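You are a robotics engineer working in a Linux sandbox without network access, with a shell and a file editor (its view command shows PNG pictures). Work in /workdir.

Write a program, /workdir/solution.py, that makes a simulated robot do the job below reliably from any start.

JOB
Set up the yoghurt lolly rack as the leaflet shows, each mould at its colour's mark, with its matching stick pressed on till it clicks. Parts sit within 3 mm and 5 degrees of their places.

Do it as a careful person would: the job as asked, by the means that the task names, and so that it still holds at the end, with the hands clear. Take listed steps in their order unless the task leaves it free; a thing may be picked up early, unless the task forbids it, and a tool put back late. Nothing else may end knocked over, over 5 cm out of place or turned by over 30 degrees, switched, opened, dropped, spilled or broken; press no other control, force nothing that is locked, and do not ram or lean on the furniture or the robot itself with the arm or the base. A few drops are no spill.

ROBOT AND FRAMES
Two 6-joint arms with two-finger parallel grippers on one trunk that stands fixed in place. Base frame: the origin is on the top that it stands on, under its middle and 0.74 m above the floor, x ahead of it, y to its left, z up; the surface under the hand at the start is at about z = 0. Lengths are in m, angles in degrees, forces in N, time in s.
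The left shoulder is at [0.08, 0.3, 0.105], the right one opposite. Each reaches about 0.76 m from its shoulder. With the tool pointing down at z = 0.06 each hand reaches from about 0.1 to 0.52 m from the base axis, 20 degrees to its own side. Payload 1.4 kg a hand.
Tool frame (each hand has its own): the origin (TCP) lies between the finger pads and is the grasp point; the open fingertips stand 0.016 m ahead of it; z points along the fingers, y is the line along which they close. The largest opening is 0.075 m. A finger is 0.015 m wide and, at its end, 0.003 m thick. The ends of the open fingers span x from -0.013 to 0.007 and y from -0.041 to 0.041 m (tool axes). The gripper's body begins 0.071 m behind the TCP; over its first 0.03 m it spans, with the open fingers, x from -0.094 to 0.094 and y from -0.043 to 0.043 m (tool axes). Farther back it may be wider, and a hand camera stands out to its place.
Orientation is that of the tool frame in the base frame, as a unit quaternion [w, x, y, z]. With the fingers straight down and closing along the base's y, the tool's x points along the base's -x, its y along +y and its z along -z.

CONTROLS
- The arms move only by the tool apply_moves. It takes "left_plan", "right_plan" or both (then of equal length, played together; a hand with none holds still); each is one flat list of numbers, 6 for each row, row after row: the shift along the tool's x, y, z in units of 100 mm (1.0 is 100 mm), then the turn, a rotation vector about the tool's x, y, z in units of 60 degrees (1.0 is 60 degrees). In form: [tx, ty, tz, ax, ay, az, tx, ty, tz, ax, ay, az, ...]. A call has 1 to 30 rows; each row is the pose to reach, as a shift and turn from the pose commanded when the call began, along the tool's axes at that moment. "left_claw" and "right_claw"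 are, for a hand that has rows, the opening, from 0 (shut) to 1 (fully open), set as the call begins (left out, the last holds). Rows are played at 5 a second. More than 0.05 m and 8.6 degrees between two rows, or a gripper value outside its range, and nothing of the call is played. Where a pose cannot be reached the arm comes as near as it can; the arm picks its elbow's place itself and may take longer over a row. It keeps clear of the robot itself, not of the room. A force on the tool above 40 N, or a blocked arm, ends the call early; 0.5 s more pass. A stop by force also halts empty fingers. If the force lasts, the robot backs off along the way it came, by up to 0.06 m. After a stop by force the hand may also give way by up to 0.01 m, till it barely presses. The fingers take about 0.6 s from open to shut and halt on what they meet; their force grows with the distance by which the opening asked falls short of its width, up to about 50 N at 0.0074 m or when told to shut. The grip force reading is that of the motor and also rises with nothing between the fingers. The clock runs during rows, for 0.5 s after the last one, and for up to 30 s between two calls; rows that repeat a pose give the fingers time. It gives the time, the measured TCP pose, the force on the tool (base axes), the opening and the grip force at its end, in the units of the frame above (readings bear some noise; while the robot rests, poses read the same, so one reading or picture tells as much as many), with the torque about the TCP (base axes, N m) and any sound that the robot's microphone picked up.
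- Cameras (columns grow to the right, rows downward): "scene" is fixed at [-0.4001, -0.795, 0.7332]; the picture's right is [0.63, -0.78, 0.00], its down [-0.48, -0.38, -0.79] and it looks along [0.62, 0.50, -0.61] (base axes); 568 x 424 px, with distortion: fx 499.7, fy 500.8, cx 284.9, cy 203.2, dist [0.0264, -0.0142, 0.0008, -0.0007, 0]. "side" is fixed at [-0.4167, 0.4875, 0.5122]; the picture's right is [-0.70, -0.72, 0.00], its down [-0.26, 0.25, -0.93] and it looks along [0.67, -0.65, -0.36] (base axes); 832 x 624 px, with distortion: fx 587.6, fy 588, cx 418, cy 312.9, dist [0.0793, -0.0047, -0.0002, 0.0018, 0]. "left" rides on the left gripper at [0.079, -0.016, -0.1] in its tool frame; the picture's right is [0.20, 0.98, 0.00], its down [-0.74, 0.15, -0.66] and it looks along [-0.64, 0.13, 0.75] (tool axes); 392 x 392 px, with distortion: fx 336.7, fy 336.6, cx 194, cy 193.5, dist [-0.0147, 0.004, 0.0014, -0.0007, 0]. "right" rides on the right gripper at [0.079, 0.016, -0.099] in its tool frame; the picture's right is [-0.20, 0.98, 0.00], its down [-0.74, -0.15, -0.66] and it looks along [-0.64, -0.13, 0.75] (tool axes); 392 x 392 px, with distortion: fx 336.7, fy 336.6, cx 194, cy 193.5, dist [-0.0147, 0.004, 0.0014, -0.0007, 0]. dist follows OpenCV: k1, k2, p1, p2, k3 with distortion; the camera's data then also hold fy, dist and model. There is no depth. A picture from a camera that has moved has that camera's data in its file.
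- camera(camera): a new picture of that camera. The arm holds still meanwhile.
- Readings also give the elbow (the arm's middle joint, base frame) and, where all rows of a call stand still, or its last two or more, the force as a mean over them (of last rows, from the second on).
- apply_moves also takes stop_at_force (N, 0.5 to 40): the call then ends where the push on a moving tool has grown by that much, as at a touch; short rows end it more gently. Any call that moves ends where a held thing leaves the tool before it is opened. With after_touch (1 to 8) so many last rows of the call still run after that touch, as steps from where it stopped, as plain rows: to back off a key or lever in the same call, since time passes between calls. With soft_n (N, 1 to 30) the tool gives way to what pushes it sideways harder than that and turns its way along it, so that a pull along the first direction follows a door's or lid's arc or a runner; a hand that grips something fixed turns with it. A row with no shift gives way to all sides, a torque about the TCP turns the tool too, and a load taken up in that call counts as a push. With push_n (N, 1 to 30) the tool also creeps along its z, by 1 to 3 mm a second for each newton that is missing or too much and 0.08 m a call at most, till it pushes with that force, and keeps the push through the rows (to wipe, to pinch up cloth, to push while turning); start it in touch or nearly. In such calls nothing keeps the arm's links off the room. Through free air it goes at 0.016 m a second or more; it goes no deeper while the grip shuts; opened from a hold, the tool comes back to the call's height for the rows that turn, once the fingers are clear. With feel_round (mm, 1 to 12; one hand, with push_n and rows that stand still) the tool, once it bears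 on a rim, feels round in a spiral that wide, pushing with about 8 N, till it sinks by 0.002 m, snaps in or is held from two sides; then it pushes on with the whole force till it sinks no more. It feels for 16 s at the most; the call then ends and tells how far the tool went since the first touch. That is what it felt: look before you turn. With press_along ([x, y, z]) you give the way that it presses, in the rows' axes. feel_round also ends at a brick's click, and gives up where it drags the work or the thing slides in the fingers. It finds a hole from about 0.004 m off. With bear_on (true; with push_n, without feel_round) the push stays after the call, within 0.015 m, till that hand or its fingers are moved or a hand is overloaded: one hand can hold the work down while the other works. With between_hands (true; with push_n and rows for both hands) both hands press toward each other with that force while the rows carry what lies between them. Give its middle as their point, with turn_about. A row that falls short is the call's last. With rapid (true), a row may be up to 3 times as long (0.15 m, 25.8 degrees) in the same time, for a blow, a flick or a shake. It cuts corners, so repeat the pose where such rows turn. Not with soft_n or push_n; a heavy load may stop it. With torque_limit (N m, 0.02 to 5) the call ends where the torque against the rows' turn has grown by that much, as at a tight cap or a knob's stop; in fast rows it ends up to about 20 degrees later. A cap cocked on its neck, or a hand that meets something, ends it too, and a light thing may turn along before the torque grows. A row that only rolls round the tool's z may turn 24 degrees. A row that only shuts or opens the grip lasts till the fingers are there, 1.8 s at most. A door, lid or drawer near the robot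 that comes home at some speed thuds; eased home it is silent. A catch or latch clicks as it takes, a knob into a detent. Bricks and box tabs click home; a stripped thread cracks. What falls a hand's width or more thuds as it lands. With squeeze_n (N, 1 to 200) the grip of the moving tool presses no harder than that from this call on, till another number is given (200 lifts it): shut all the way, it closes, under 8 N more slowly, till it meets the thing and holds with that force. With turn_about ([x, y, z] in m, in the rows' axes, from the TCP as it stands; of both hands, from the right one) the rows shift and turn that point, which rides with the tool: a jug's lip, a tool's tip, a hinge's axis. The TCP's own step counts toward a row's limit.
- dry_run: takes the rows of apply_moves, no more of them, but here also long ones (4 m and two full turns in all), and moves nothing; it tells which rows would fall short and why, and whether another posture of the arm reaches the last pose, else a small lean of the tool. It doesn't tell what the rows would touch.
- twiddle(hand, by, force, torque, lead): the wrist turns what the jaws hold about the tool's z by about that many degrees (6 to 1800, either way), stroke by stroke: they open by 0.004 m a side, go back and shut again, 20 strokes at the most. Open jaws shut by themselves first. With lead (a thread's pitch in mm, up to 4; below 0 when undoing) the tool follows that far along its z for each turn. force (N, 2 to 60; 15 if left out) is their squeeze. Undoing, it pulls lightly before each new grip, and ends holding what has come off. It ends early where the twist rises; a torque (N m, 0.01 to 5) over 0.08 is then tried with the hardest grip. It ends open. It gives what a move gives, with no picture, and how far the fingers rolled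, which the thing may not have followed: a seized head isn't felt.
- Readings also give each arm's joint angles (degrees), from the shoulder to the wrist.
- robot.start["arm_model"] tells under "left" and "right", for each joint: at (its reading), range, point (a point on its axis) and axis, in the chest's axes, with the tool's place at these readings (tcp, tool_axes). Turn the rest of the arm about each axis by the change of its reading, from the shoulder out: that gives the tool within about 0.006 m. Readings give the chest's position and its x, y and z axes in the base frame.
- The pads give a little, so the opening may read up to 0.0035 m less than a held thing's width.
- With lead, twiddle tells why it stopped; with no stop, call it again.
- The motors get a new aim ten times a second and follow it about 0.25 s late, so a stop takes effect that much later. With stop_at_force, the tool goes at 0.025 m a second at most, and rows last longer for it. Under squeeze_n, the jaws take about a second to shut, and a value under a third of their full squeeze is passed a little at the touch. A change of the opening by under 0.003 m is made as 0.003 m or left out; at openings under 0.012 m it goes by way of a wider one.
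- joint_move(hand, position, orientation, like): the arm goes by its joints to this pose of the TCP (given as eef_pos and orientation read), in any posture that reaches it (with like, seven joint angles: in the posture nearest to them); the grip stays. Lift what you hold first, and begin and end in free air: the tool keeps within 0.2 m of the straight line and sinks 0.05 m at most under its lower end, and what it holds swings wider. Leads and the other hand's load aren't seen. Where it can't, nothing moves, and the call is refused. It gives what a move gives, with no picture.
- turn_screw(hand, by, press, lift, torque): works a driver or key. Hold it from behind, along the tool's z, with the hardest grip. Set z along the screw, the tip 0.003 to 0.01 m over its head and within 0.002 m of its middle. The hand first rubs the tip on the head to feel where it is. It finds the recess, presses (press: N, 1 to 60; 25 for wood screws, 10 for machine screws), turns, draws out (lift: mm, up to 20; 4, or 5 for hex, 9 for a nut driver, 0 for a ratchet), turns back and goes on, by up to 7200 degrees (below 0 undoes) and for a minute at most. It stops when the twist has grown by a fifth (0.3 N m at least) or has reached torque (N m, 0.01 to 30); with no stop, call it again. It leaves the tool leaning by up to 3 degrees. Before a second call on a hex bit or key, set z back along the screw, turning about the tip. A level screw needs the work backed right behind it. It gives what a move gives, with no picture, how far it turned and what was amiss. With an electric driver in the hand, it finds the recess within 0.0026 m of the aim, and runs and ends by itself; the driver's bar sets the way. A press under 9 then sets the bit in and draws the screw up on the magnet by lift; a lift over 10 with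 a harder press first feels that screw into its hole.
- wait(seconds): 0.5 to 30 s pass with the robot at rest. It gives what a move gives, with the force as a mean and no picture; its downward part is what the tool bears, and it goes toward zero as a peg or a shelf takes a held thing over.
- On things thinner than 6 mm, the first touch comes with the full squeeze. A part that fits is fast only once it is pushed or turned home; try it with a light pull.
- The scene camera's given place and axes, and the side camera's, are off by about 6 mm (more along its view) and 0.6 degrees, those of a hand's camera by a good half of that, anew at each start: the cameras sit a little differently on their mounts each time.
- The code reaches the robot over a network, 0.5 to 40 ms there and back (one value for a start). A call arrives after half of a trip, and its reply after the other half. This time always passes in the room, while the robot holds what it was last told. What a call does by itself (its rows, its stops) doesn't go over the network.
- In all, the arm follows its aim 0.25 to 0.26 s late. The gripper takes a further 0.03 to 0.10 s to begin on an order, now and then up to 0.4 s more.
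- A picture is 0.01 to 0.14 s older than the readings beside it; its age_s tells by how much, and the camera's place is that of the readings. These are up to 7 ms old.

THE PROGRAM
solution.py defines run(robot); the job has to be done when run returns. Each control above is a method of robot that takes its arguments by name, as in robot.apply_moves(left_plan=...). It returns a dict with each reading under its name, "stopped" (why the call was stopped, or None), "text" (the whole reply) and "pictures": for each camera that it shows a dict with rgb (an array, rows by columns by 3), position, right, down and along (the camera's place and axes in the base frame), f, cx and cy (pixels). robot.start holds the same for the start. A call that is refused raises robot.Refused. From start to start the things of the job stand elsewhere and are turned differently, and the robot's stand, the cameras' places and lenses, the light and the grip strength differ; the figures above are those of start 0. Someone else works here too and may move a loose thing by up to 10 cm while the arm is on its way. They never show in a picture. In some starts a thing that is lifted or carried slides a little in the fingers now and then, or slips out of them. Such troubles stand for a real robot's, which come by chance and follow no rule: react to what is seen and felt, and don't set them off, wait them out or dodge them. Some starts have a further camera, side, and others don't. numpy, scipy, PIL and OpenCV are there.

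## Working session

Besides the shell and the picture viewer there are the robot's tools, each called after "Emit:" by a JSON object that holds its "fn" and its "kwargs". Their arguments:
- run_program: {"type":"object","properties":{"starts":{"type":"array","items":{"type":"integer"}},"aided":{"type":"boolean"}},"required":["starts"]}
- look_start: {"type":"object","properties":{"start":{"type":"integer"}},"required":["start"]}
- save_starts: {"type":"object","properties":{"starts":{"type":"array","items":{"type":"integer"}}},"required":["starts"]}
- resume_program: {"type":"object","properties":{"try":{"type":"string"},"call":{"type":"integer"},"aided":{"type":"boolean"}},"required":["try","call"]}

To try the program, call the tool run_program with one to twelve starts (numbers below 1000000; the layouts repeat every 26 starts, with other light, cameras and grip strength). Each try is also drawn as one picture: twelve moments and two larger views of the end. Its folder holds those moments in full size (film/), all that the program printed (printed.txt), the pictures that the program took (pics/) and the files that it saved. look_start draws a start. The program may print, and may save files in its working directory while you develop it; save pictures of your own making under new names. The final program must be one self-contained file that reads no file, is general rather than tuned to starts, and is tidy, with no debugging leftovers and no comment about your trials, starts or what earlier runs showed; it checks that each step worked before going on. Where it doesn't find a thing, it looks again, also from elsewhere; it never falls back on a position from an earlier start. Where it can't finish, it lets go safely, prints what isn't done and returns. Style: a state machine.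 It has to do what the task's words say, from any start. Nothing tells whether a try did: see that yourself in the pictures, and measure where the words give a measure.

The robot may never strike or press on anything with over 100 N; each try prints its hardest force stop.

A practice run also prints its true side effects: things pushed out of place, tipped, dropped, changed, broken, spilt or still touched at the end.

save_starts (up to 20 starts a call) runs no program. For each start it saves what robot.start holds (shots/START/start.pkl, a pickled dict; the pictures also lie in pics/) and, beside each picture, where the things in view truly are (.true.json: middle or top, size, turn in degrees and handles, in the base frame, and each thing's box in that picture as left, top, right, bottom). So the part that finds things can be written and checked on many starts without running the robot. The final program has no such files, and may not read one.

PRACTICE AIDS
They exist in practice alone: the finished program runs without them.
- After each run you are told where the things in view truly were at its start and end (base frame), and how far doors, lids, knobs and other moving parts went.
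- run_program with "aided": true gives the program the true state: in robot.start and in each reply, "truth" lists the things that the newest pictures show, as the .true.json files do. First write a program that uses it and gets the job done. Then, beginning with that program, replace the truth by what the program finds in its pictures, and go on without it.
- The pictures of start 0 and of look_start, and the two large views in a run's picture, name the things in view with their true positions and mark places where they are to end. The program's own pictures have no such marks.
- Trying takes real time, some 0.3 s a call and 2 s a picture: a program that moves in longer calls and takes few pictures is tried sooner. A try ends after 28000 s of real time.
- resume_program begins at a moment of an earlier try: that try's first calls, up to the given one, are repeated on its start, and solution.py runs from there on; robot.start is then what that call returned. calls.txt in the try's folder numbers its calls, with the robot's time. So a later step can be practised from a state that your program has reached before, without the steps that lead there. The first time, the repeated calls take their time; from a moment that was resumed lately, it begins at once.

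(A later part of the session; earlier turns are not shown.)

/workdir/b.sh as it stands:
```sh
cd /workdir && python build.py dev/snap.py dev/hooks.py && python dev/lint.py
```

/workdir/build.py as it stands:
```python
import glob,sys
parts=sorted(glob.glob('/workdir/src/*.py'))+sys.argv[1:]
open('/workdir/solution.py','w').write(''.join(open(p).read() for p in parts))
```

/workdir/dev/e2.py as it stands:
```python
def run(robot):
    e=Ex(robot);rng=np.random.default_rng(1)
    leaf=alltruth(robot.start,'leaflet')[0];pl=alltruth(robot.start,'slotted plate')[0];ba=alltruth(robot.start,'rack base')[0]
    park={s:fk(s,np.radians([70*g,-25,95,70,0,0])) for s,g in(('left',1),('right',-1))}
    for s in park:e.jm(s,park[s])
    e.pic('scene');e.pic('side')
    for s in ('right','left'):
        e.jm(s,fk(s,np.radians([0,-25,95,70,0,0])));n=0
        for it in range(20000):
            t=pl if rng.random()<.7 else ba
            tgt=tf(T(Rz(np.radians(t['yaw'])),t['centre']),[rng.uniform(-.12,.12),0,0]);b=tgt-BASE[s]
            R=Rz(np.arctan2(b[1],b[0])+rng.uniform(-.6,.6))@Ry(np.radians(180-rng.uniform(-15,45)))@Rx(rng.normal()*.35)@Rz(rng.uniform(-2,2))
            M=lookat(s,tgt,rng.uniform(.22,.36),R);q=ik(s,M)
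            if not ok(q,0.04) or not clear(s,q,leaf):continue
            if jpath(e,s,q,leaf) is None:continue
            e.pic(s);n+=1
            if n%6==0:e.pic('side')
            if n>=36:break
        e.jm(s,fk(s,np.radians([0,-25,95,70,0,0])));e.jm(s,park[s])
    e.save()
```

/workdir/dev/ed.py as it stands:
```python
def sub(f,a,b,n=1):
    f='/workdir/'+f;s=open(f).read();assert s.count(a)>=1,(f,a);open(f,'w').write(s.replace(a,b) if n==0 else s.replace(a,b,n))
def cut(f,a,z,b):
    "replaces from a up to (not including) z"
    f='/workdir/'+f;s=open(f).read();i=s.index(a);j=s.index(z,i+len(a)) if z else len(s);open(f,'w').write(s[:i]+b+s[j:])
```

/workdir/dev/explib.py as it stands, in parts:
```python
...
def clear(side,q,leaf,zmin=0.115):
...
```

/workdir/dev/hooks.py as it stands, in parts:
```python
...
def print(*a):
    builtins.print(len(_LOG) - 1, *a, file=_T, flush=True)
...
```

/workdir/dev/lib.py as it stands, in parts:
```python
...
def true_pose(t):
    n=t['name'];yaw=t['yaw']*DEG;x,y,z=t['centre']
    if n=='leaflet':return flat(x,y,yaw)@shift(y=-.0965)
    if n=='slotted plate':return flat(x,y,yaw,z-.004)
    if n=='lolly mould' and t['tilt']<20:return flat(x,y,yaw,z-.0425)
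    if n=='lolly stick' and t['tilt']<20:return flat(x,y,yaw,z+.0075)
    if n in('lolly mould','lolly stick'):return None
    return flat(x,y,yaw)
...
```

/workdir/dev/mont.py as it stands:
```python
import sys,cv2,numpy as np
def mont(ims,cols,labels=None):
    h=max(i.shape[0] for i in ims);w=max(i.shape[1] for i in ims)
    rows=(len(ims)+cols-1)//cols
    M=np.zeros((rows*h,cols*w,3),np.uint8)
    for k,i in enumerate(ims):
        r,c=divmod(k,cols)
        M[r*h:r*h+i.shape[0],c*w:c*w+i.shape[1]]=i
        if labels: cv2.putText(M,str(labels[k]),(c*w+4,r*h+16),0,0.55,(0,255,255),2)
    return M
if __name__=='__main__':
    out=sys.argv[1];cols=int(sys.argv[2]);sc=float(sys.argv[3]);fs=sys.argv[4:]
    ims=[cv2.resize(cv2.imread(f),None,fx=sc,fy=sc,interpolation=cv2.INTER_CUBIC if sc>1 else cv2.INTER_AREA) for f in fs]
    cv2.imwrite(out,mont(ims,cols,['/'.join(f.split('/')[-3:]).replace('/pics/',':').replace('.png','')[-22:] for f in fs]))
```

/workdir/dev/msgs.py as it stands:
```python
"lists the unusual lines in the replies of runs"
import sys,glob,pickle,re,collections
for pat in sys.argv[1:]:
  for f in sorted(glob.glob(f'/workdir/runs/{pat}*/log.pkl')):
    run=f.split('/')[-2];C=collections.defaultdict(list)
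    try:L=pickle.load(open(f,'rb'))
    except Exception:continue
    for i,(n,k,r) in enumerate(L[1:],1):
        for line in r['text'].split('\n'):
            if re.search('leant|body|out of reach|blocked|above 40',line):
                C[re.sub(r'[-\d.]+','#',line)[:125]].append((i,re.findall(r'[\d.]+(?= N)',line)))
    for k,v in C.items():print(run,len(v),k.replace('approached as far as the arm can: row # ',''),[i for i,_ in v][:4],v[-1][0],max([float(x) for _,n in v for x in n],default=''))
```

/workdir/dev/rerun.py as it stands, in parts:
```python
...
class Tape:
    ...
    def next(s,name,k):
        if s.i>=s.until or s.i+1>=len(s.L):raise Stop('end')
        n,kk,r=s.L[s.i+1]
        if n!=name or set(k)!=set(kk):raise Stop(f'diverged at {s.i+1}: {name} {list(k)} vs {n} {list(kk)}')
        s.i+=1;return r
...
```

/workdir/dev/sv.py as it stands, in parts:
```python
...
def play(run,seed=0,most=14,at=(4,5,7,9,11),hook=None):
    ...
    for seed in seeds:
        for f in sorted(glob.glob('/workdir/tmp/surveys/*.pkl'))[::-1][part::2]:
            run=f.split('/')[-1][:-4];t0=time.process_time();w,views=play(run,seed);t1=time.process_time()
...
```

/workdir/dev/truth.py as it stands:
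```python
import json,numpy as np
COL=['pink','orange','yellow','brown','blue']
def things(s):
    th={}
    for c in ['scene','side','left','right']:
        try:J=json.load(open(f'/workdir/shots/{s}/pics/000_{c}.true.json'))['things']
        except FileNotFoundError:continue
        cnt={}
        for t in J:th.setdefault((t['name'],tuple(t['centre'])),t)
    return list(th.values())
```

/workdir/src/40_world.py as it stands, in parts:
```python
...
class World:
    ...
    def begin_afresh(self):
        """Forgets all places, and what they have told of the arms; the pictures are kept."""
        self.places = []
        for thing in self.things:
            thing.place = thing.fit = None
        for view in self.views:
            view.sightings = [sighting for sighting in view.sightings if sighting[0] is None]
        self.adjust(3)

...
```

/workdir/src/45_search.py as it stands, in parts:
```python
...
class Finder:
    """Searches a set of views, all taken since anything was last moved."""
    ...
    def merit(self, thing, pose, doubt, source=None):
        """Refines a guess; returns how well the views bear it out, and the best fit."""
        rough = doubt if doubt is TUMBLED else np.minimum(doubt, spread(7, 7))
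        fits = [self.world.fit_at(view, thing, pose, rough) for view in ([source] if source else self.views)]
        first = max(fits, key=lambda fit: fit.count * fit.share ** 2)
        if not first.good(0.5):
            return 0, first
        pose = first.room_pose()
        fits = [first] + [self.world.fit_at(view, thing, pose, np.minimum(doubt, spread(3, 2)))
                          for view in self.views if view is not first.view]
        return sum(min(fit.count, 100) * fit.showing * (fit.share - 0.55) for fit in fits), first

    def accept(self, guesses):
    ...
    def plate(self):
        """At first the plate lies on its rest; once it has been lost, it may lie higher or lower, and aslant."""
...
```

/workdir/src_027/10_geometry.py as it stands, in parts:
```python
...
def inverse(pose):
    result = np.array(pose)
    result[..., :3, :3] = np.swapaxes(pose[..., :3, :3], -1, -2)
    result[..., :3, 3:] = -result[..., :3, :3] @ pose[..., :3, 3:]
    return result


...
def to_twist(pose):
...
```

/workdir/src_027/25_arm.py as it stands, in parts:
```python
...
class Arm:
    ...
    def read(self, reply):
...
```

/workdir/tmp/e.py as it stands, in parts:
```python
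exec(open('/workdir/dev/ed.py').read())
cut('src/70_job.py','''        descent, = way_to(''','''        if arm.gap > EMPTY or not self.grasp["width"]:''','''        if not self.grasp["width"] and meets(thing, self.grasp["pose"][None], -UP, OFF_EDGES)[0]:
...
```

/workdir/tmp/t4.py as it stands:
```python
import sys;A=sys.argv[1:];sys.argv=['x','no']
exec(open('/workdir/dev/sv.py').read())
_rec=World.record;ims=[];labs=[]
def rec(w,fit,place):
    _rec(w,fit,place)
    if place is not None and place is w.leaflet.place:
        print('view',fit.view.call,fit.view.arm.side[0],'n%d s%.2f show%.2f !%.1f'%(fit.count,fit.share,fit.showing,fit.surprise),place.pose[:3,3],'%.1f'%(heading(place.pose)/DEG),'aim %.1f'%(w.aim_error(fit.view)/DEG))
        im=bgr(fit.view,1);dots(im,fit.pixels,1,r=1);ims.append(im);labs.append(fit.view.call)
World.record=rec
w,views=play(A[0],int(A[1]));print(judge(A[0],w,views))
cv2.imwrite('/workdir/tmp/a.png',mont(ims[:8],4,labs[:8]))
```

View /workdir/tmp/a.png

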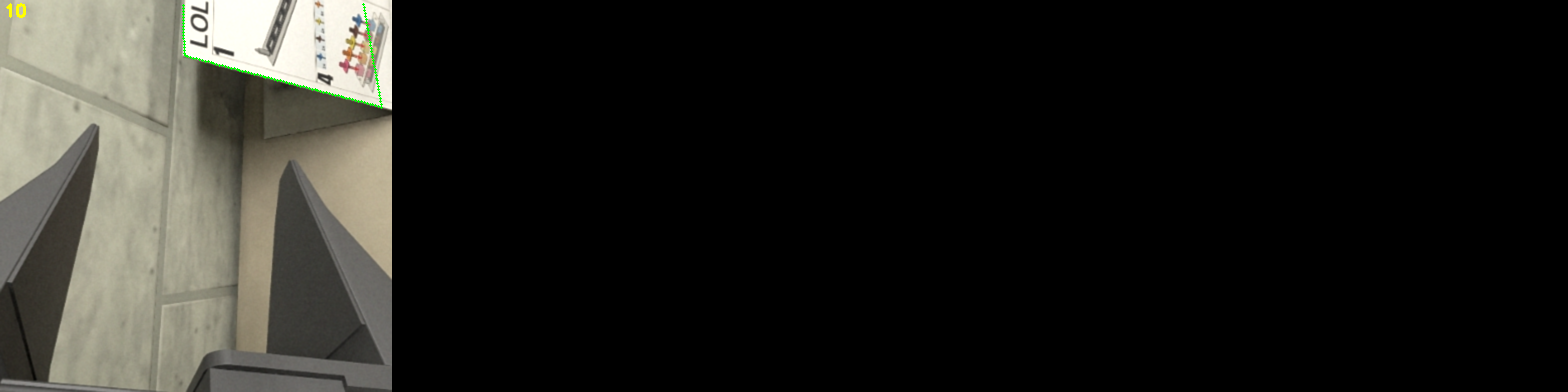

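```bash
cd /workdir && cat > tmp/t5.py <<'E'
import sys;A=sys.argv[1:];sys.argv=['x','no']
exec(open('/workdir/dev/sv.py').read())
Finder.small=lambda *a,**k:None
_large=Finder.large
Finder.large=lambda s,t:_large(s,t) if t.kind=='leaflet' else None
Finder.agree=lambda s:True
_m=Finder.merit;M=[]
def merit(s,*a):
    r=_m(s,*a);M.append(r);return r
Finder.merit=merit
_put=World.put
def put(w,t,pose,doubt,fit=None):
    if t is w.leaflet:w.info=getattr(w,'info','')+' |v%d merit %.0f n%d s%.2f show%.2f !%.1f'%(len(w.views),next(m for m,f in M if f is fit),fit.count,fit.share,fit.showing,fit.surprise)
    _put(w,t,pose,doubt,fit)
World.put=put
for seed in map(int,A[1:]):
  for f in sorted(glob.glob('/workdir/tmp/surveys/*.pkl'))[::-1][int(A[0])::2]:
    run=f.split('/')[-1][:-4];M.clear();w,views=play(run,seed)
    T={t['name']:true_pose(t) for t in true_things(int(run.split('start')[1])%26)}
    if not w.leaflet.place:print(run,seed,'MISSING',flush=True);continue
    e=to_twist(inverse(inverse(T['slotted plate'])@T['leaflet'])@inverse(w.plate.pose)@w.leaflet.pose)*U
    print(run,seed,'BAD' if abs(e[2])>2 or np.hypot(e[3],e[4])>12 else 'ok',e[2:5].round(),'sightings',sum(p is w.leaflet.place for v in w.views for p,_,_ in v.sightings),w.info,flush=True)
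E
(python tmp/t5.py 0 0 1 2 > tmp/lf0.txt 2>&1 &); time python tmp/t5.py 1 0 1 2 > tmp/lf1.txt 2>&1; sleep 15; cat tmp/lf?.txt | grep -c ok; cat tmp/lf?.txt | grep -v " ok " | head -40
```

```text
Still running in the background as job /tmp/bash_jobs.1000/45be50231504 (pid 4020).
```

```bash
cd /workdir && cat tmp/lf?.txt | grep -c ok; cat tmp/lf?.txt | grep -v " ok " | sort | head -40; echo; cat tmp/lf?.txt | grep " ok " | grep -E " s0\.[5678]| ![34]\.|merit 1[0-9] " | sort | head -50
```

```text
162
018_start0 1 BAD [  1. 145.   3.] sightings 2  |v7 merit 18 n95 s0.95 show0.32 !1.6
018_start13 2 MISSING
018_start21 1 MISSING
018_start25 2 MISSING
020_start19 2 MISSING
020_start21 2 MISSING
020_start22 2 MISSING
021_start13 1 BAD [ 2. 26. 37.] sightings 1  |v7 merit 23 n118 s0.75 show0.39 !4.0
022_start35 2 MISSING
022_start36 1 MISSING
022_start42 2 BAD [ -1.  -6. -11.] sightings 1  |v7 merit 14 n68 s1.00 show0.23 !3.0
027_start104 2 MISSING
027_start108 2 MISSING
027_start117 0 BAD [ 5. 36. 36.] sightings 1  |v7 merit 37 n121 s0.70 show0.40 !4.5
027_start117 1 BAD [ 5. 35. 36.] sightings 1  |v7 merit 27 n121 s0.70 show0.40 !4.8

010_start4 1 ok [ 1. -0. -1.] sightings 2  |v7 merit 31 n71 s1.00 show0.24 !3.7
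010_start4 2 ok [ 1. -2. -1.] sightings 1  |v14 merit 14 n71 s1.00 show0.24 !1.1
016_start2 0 ok [ 0. -1. -0.] sightings 3  |v7 merit 35 n91 s1.00 show0.30 !4.6
016_start4 1 ok [ 1. -1. -1.] sightings 2  |v10 merit 23 n69 s1.00 show0.23 !4.6
016_start4 2 ok [ 1. -1. -1.] sightings 2  |v14 merit 25 n70 s1.00 show0.23 !4.0
016_start6 2 ok [-1. -1. -1.] sightings 1  |v14 merit 29 n104 s1.00 show0.35 !4.4
016_start9 0 ok [-1. -1.  0.] sightings 1  |v7 merit 22 n163 s0.91 show0.54 !3.5
016_start9 1 ok [-0. -1. -0.] sightings 2  |v8 merit 15 n55 s1.00 show0.18 !3.1
016_start9 2 ok [-0. -1. -0.] sightings 2  |v10 merit 13 n55 s1.00 show0.18 !3.2
018_start0 0 ok [1. 0. 1.] sightings 2  |v7 merit 33 n137 s0.99 show0.54 !4.1
018_start0 2 ok [1. 0. 1.] sightings 1  |v7 merit 29 n137 s0.99 show0.54 !3.6
018_start12 0 ok [ 1.  0. -1.] sightings 2  |v7 merit 45 n156 s1.00 show0.60 !3.3
018_start12 1 ok [ 1. -0. -1.] sightings 2  |v7 merit 31 n154 s1.00 show0.59 !3.6
018_start12 2 ok [ 1.  0. -1.] sightings 2  |v7 merit 19 n118 s1.00 show0.39 !2.3
018_start13 1 ok [-0. -1.  0.] sightings 2  |v7 merit 23 n96 s1.00 show0.33 !4.0
018_start16 0 ok [-0.  1. -1.] sightings 3  |v7 merit 24 n116 s1.00 show0.39 !3.5
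018_start16 1 ok [-0.  1. -1.] sightings 4  |v7 merit 38 n118 s1.00 show0.39 !3.3
018_start16 2 ok [-0.  0. -1.] sightings 3  |v7 merit 18 n69 s1.00 show0.23 !3.0
018_start18 2 ok [ 0. -1. -1.] sightings 2  |v12 merit 29 n51 s1.00 show0.17 !4.0
018_start21 2 ok [ 1. -1. -0.] sightings 1  |v14 merit 15 n106 s1.00 show0.35 !4.1
018_start25 0 ok [-0.  0. -1.] sightings 2  |v7 merit 31 n78 s1.00 show0.26 !3.7
018_start25 1 ok [-0.  0. -1.] sightings 2  |v7 merit 31 n78 s1.00 show0.26 !3.7
018_start5 0 ok [ 0. -1.  0.] sightings 2  |v7 merit 35 n96 s1.00 show0.32 !4.7
018_start5 2 ok [ 0. -1.  0.] sightings 2  |v7 merit 16 n96 s1.00 show0.32 !3.9
020_start11 0 ok [-0. -2.  0.] sightings 2  |v7 merit 33 n97 s0.99 show0.34 !3.1
020_start11 1 ok [-0. -2.  0.] sightings 2  |v7 merit 37 n114 s1.00 show0.38 !4.0
020_start11 2 ok [-0. -1.  0.] sightings 3  |v10 merit 24 n49 s1.00 show0.16 !4.1
020_start14 0 ok [-0. -1. -0.] sightings 2  |v7 merit 34 n183 s0.97 show0.61 !3.2
020_start14 2 ok [-0. -1. -0.] sightings 2  |v14 merit 36 n182 s0.98 show0.61 !4.2
020_start17 1 ok [-0. -0. -0.] sightings 2  |v7 merit 12 n76 s1.00 show0.25 !1.6
020_start17 2 ok [-0. -0. -1.] sightings 1  |v7 merit 26 n174 s1.00 show0.58 !3.1
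020_start23 0 ok [ 0. -1. -2.] sightings 2  |v7 merit 39 n137 s1.00 show0.51 !3.3
020_start24 0 ok [ 0. -0.  0.] sightings 4  |v7 merit 35 n141 s0.94 show0.48 !3.9
020_start24 1 ok [ 0. -0.  0.] sightings 4  |v7 merit 26 n141 s0.94 show0.48 !3.8
021_start11 0 ok [-0. -2.  0.] sightings 2  |v7 merit 30 n112 s0.99 show0.37 !3.4
021_start11 1 ok [-0. -2.  0.] sightings 2  |v7 merit 37 n112 s1.00 show0.37 !3.5
021_start37 1 ok [-1. -1.  0.] sightings 2  |v7 merit 28 n100 s0.99 show0.35 !3.7
021_start37 2 ok [-1. -1.  0.] sightings 2  |v10 merit 16 n100 s0.99 show0.35 !0.7
021_start63 0 ok [-0. -1. -0.] sightings 2  |v7 merit 31 n97 s0.99 show0.34 !3.1
022_start32 0 ok [-1. -2. -2.] sightings 1  |v7 merit 26 n103 s1.00 show0.34 !3.1
022_start35 0 ok [-1. -1.  0.] sightings 1  |v7 merit 21 n165 s0.90 show0.55 !3.7
022_start35 1 ok [-1. -1.  0.] sightings 1  |v7 merit 20 n163 s0.88 show0.54 !3.4
022_start36 2 ok [-0. -0.  1.] sightings 1  |v7 merit 15 n100 s1.00 show0.33 !0.8
022_start37 2 ok [-0. -1.  0.] sightings 2  |v10 merit 17 n101 s0.99 show0.35 !0.8
022_start39 1 ok [-0. -1. -0.] sightings 2  |v7 merit 15 n95 s1.00 show0.32 !2.8
022_start39 2 ok [-0. -0. -0.] sightings 2  |v12 merit 15 n94 s0.99 show0.32 !4.1
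022_start41 2 ok [-1.  1. -0.] sightings 2  |v7 merit 13 n59 s1.00 show0.20 !4.0
022_start42 0 ok [-0.  1. -1.] sightings 3  |v7 merit 24 n114 s1.00 show0.38 !3.4
022_start42 1 ok [-0.  1. -1.] sightings 2  |v7 merit 13 n90 s1.00 show0.30 !1.0
023_start40 0 ok [ 0. -1. -1.] sightings 2  |v7 merit 35 n180 s1.00 show0.60 !3.0
```

```bash
cd /workdir && python tmp/t4.py 018_start0 1; cat tmp/lf?.txt | grep " ok " | grep -E " s0\.[5678]"; python - <<'E'
exec(open('/workdir/dev/lib.py').read())
R=[]
for s in range(26):
    T={t['name']:true_pose(t) for t in true_things(s)}
    R.append((to_twist(inverse(T['slotted plate'])@T['leaflet'])*U)[2:5])
print(np.array(R).round().T)
E
```

```text
view 43 l n95 s0.95 show0.32 !1.6 [ 0.464 -0.463  0.   ] -91.6 aim 1.7
view 8 r n150 s0.68 show0.50 !1.0 [ 0.463 -0.465  0.   ] -91.7 aim 1.5
view 6 l n92 s0.55 show0.41 !3.5 [ 0.454 -0.474 -0.   ] -92.0 aim 0.5
good 66 absent 0 chi [12, 19] shift [-0.013 -0.013] scale 0.999 orange stick:MISSING brown stick:MISSING leaflet:[  -2. -145.    0.] yaw1 tilt0/0 yellow mould:[-1. -0. -1.] yaw-9 tilt0/0
022_start35 1 ok [-1. -1.  0.] sightings 1  |v7 merit 20 n163 s0.88 show0.54 !3.4
[[ -1.   1.   1.   4.   0.  -8.   5.  -4.   5.  -4.  -5. -10.   5.   2.  -4.  -1.  -1.   5.  -1. -10.   1.  -5.   2.   8.  -3.  -2.]
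 [ 97. -89.  79.  -3. -81. 133. -69.  11.  38. -26.  81. -13.  65. -57. -40.  35.  97. -35.   4.  86.  47. -49.  25.  12.  -7.  18.]
 [ 63.  95.  68.  78.  71.  77. 130. 114.  71.  74. 144. 101. 101.  69.  80.  98.  72.  99. 102.  74.  98.  71.  94.  87.  69. 109.]]
```

View /workdir/tmp/a.png

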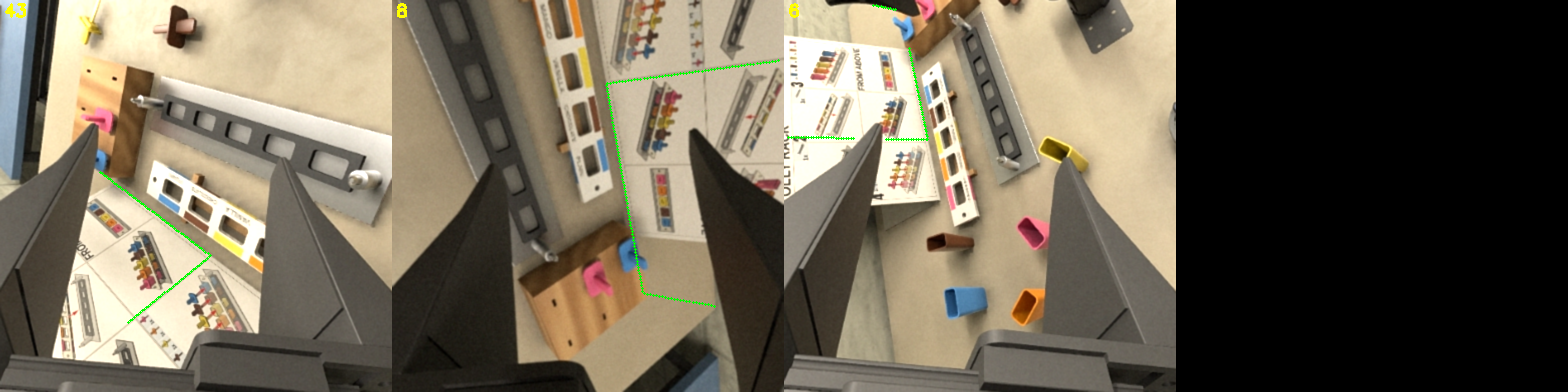

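```bash
cd /workdir && python - <<'E'
exec(open('/workdir/dev/ed.py').read())
sub('src/45_search.py','''        return sum(min(fit.count, 100) * fit.showing * (fit.share - 0.55) for fit in fits), first
''','''        strictness = 2 if thing is self.world.leaflet else 1  # its printed lines look like edges
        return sum(min(fit.count, 100) * fit.showing * (fit.share ** strictness - 0.55) for fit in fits), first
''')
E
(python tmp/t5.py 0 0 1 2 > tmp/lg0.txt 2>&1 &); timeout 570 python tmp/t5.py 1 0 1 2 > tmp/lg1.txt 2>&1; cat tmp/lg?.txt | grep -c ok; cat tmp/lg?.txt | grep -v " ok " | sort | head -40
```

```text
140
018_start21 1 MISSING
022_start35 2 MISSING
022_start36 1 MISSING
022_start42 2 BAD [ -1.  -6. -11.] sightings 1  |v7 merit 14 n68 s1.00 show0.23 !3.0
027_start104 2 MISSING
027_start108 2 MISSING
```

```bash
cd /workdir && sleep 30; python - <<'E'
import glob,re
def rd(p):return {tuple(l.split()[:2]):l.strip() for f in glob.glob(p) for l in open(f)}
A,B=rd('tmp/lf?.txt'),rd('tmp/lg?.txt')
for k in sorted(B):
    f=lambda l:(l.split()[2],re.findall(r'\|v\d+',l))
    if f(A[k])!=f(B[k]):print(k,f(A[k]),'->',B[k].split(None,2)[2])
print(len(A),len(B))
E
```

```text
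('018_start0', '1') ('BAD', ['|v7']) -> ok [ 1. -0.  0.] sightings 3  |v7 merit 12 n79 s0.97 show0.26 !1.3
('021_start13', '1') ('BAD', ['|v7']) -> ok [-0. -1.  0.] sightings 2  |v7 merit 23 n97 s1.00 show0.33 !2.0
('027_start117', '0') ('BAD', ['|v7']) -> ok [-0. -1.  0.] sightings 2  |v7 merit 35 n89 s1.00 show0.30 !4.7
('027_start117', '1') ('BAD', ['|v7']) -> ok [-0. -1.  0.] sightings 3  |v7 merit 26 n98 s1.00 show0.33 !2.6
177 149
```

```bash
cd /workdir && pkill -f t5.py; sh b.sh | tail -3; rm -rf src_028; cp -r src src_028
df -h /workdir | tail -1; du -sh runs
```

```text
unused globals ['SLOT', 'UPRIGHT', '_', '_JOB', 'os']
unused members []
unknown self attrs []
/dev/vda        252G  4.5G   77G   6% /
2.5G	runs
```

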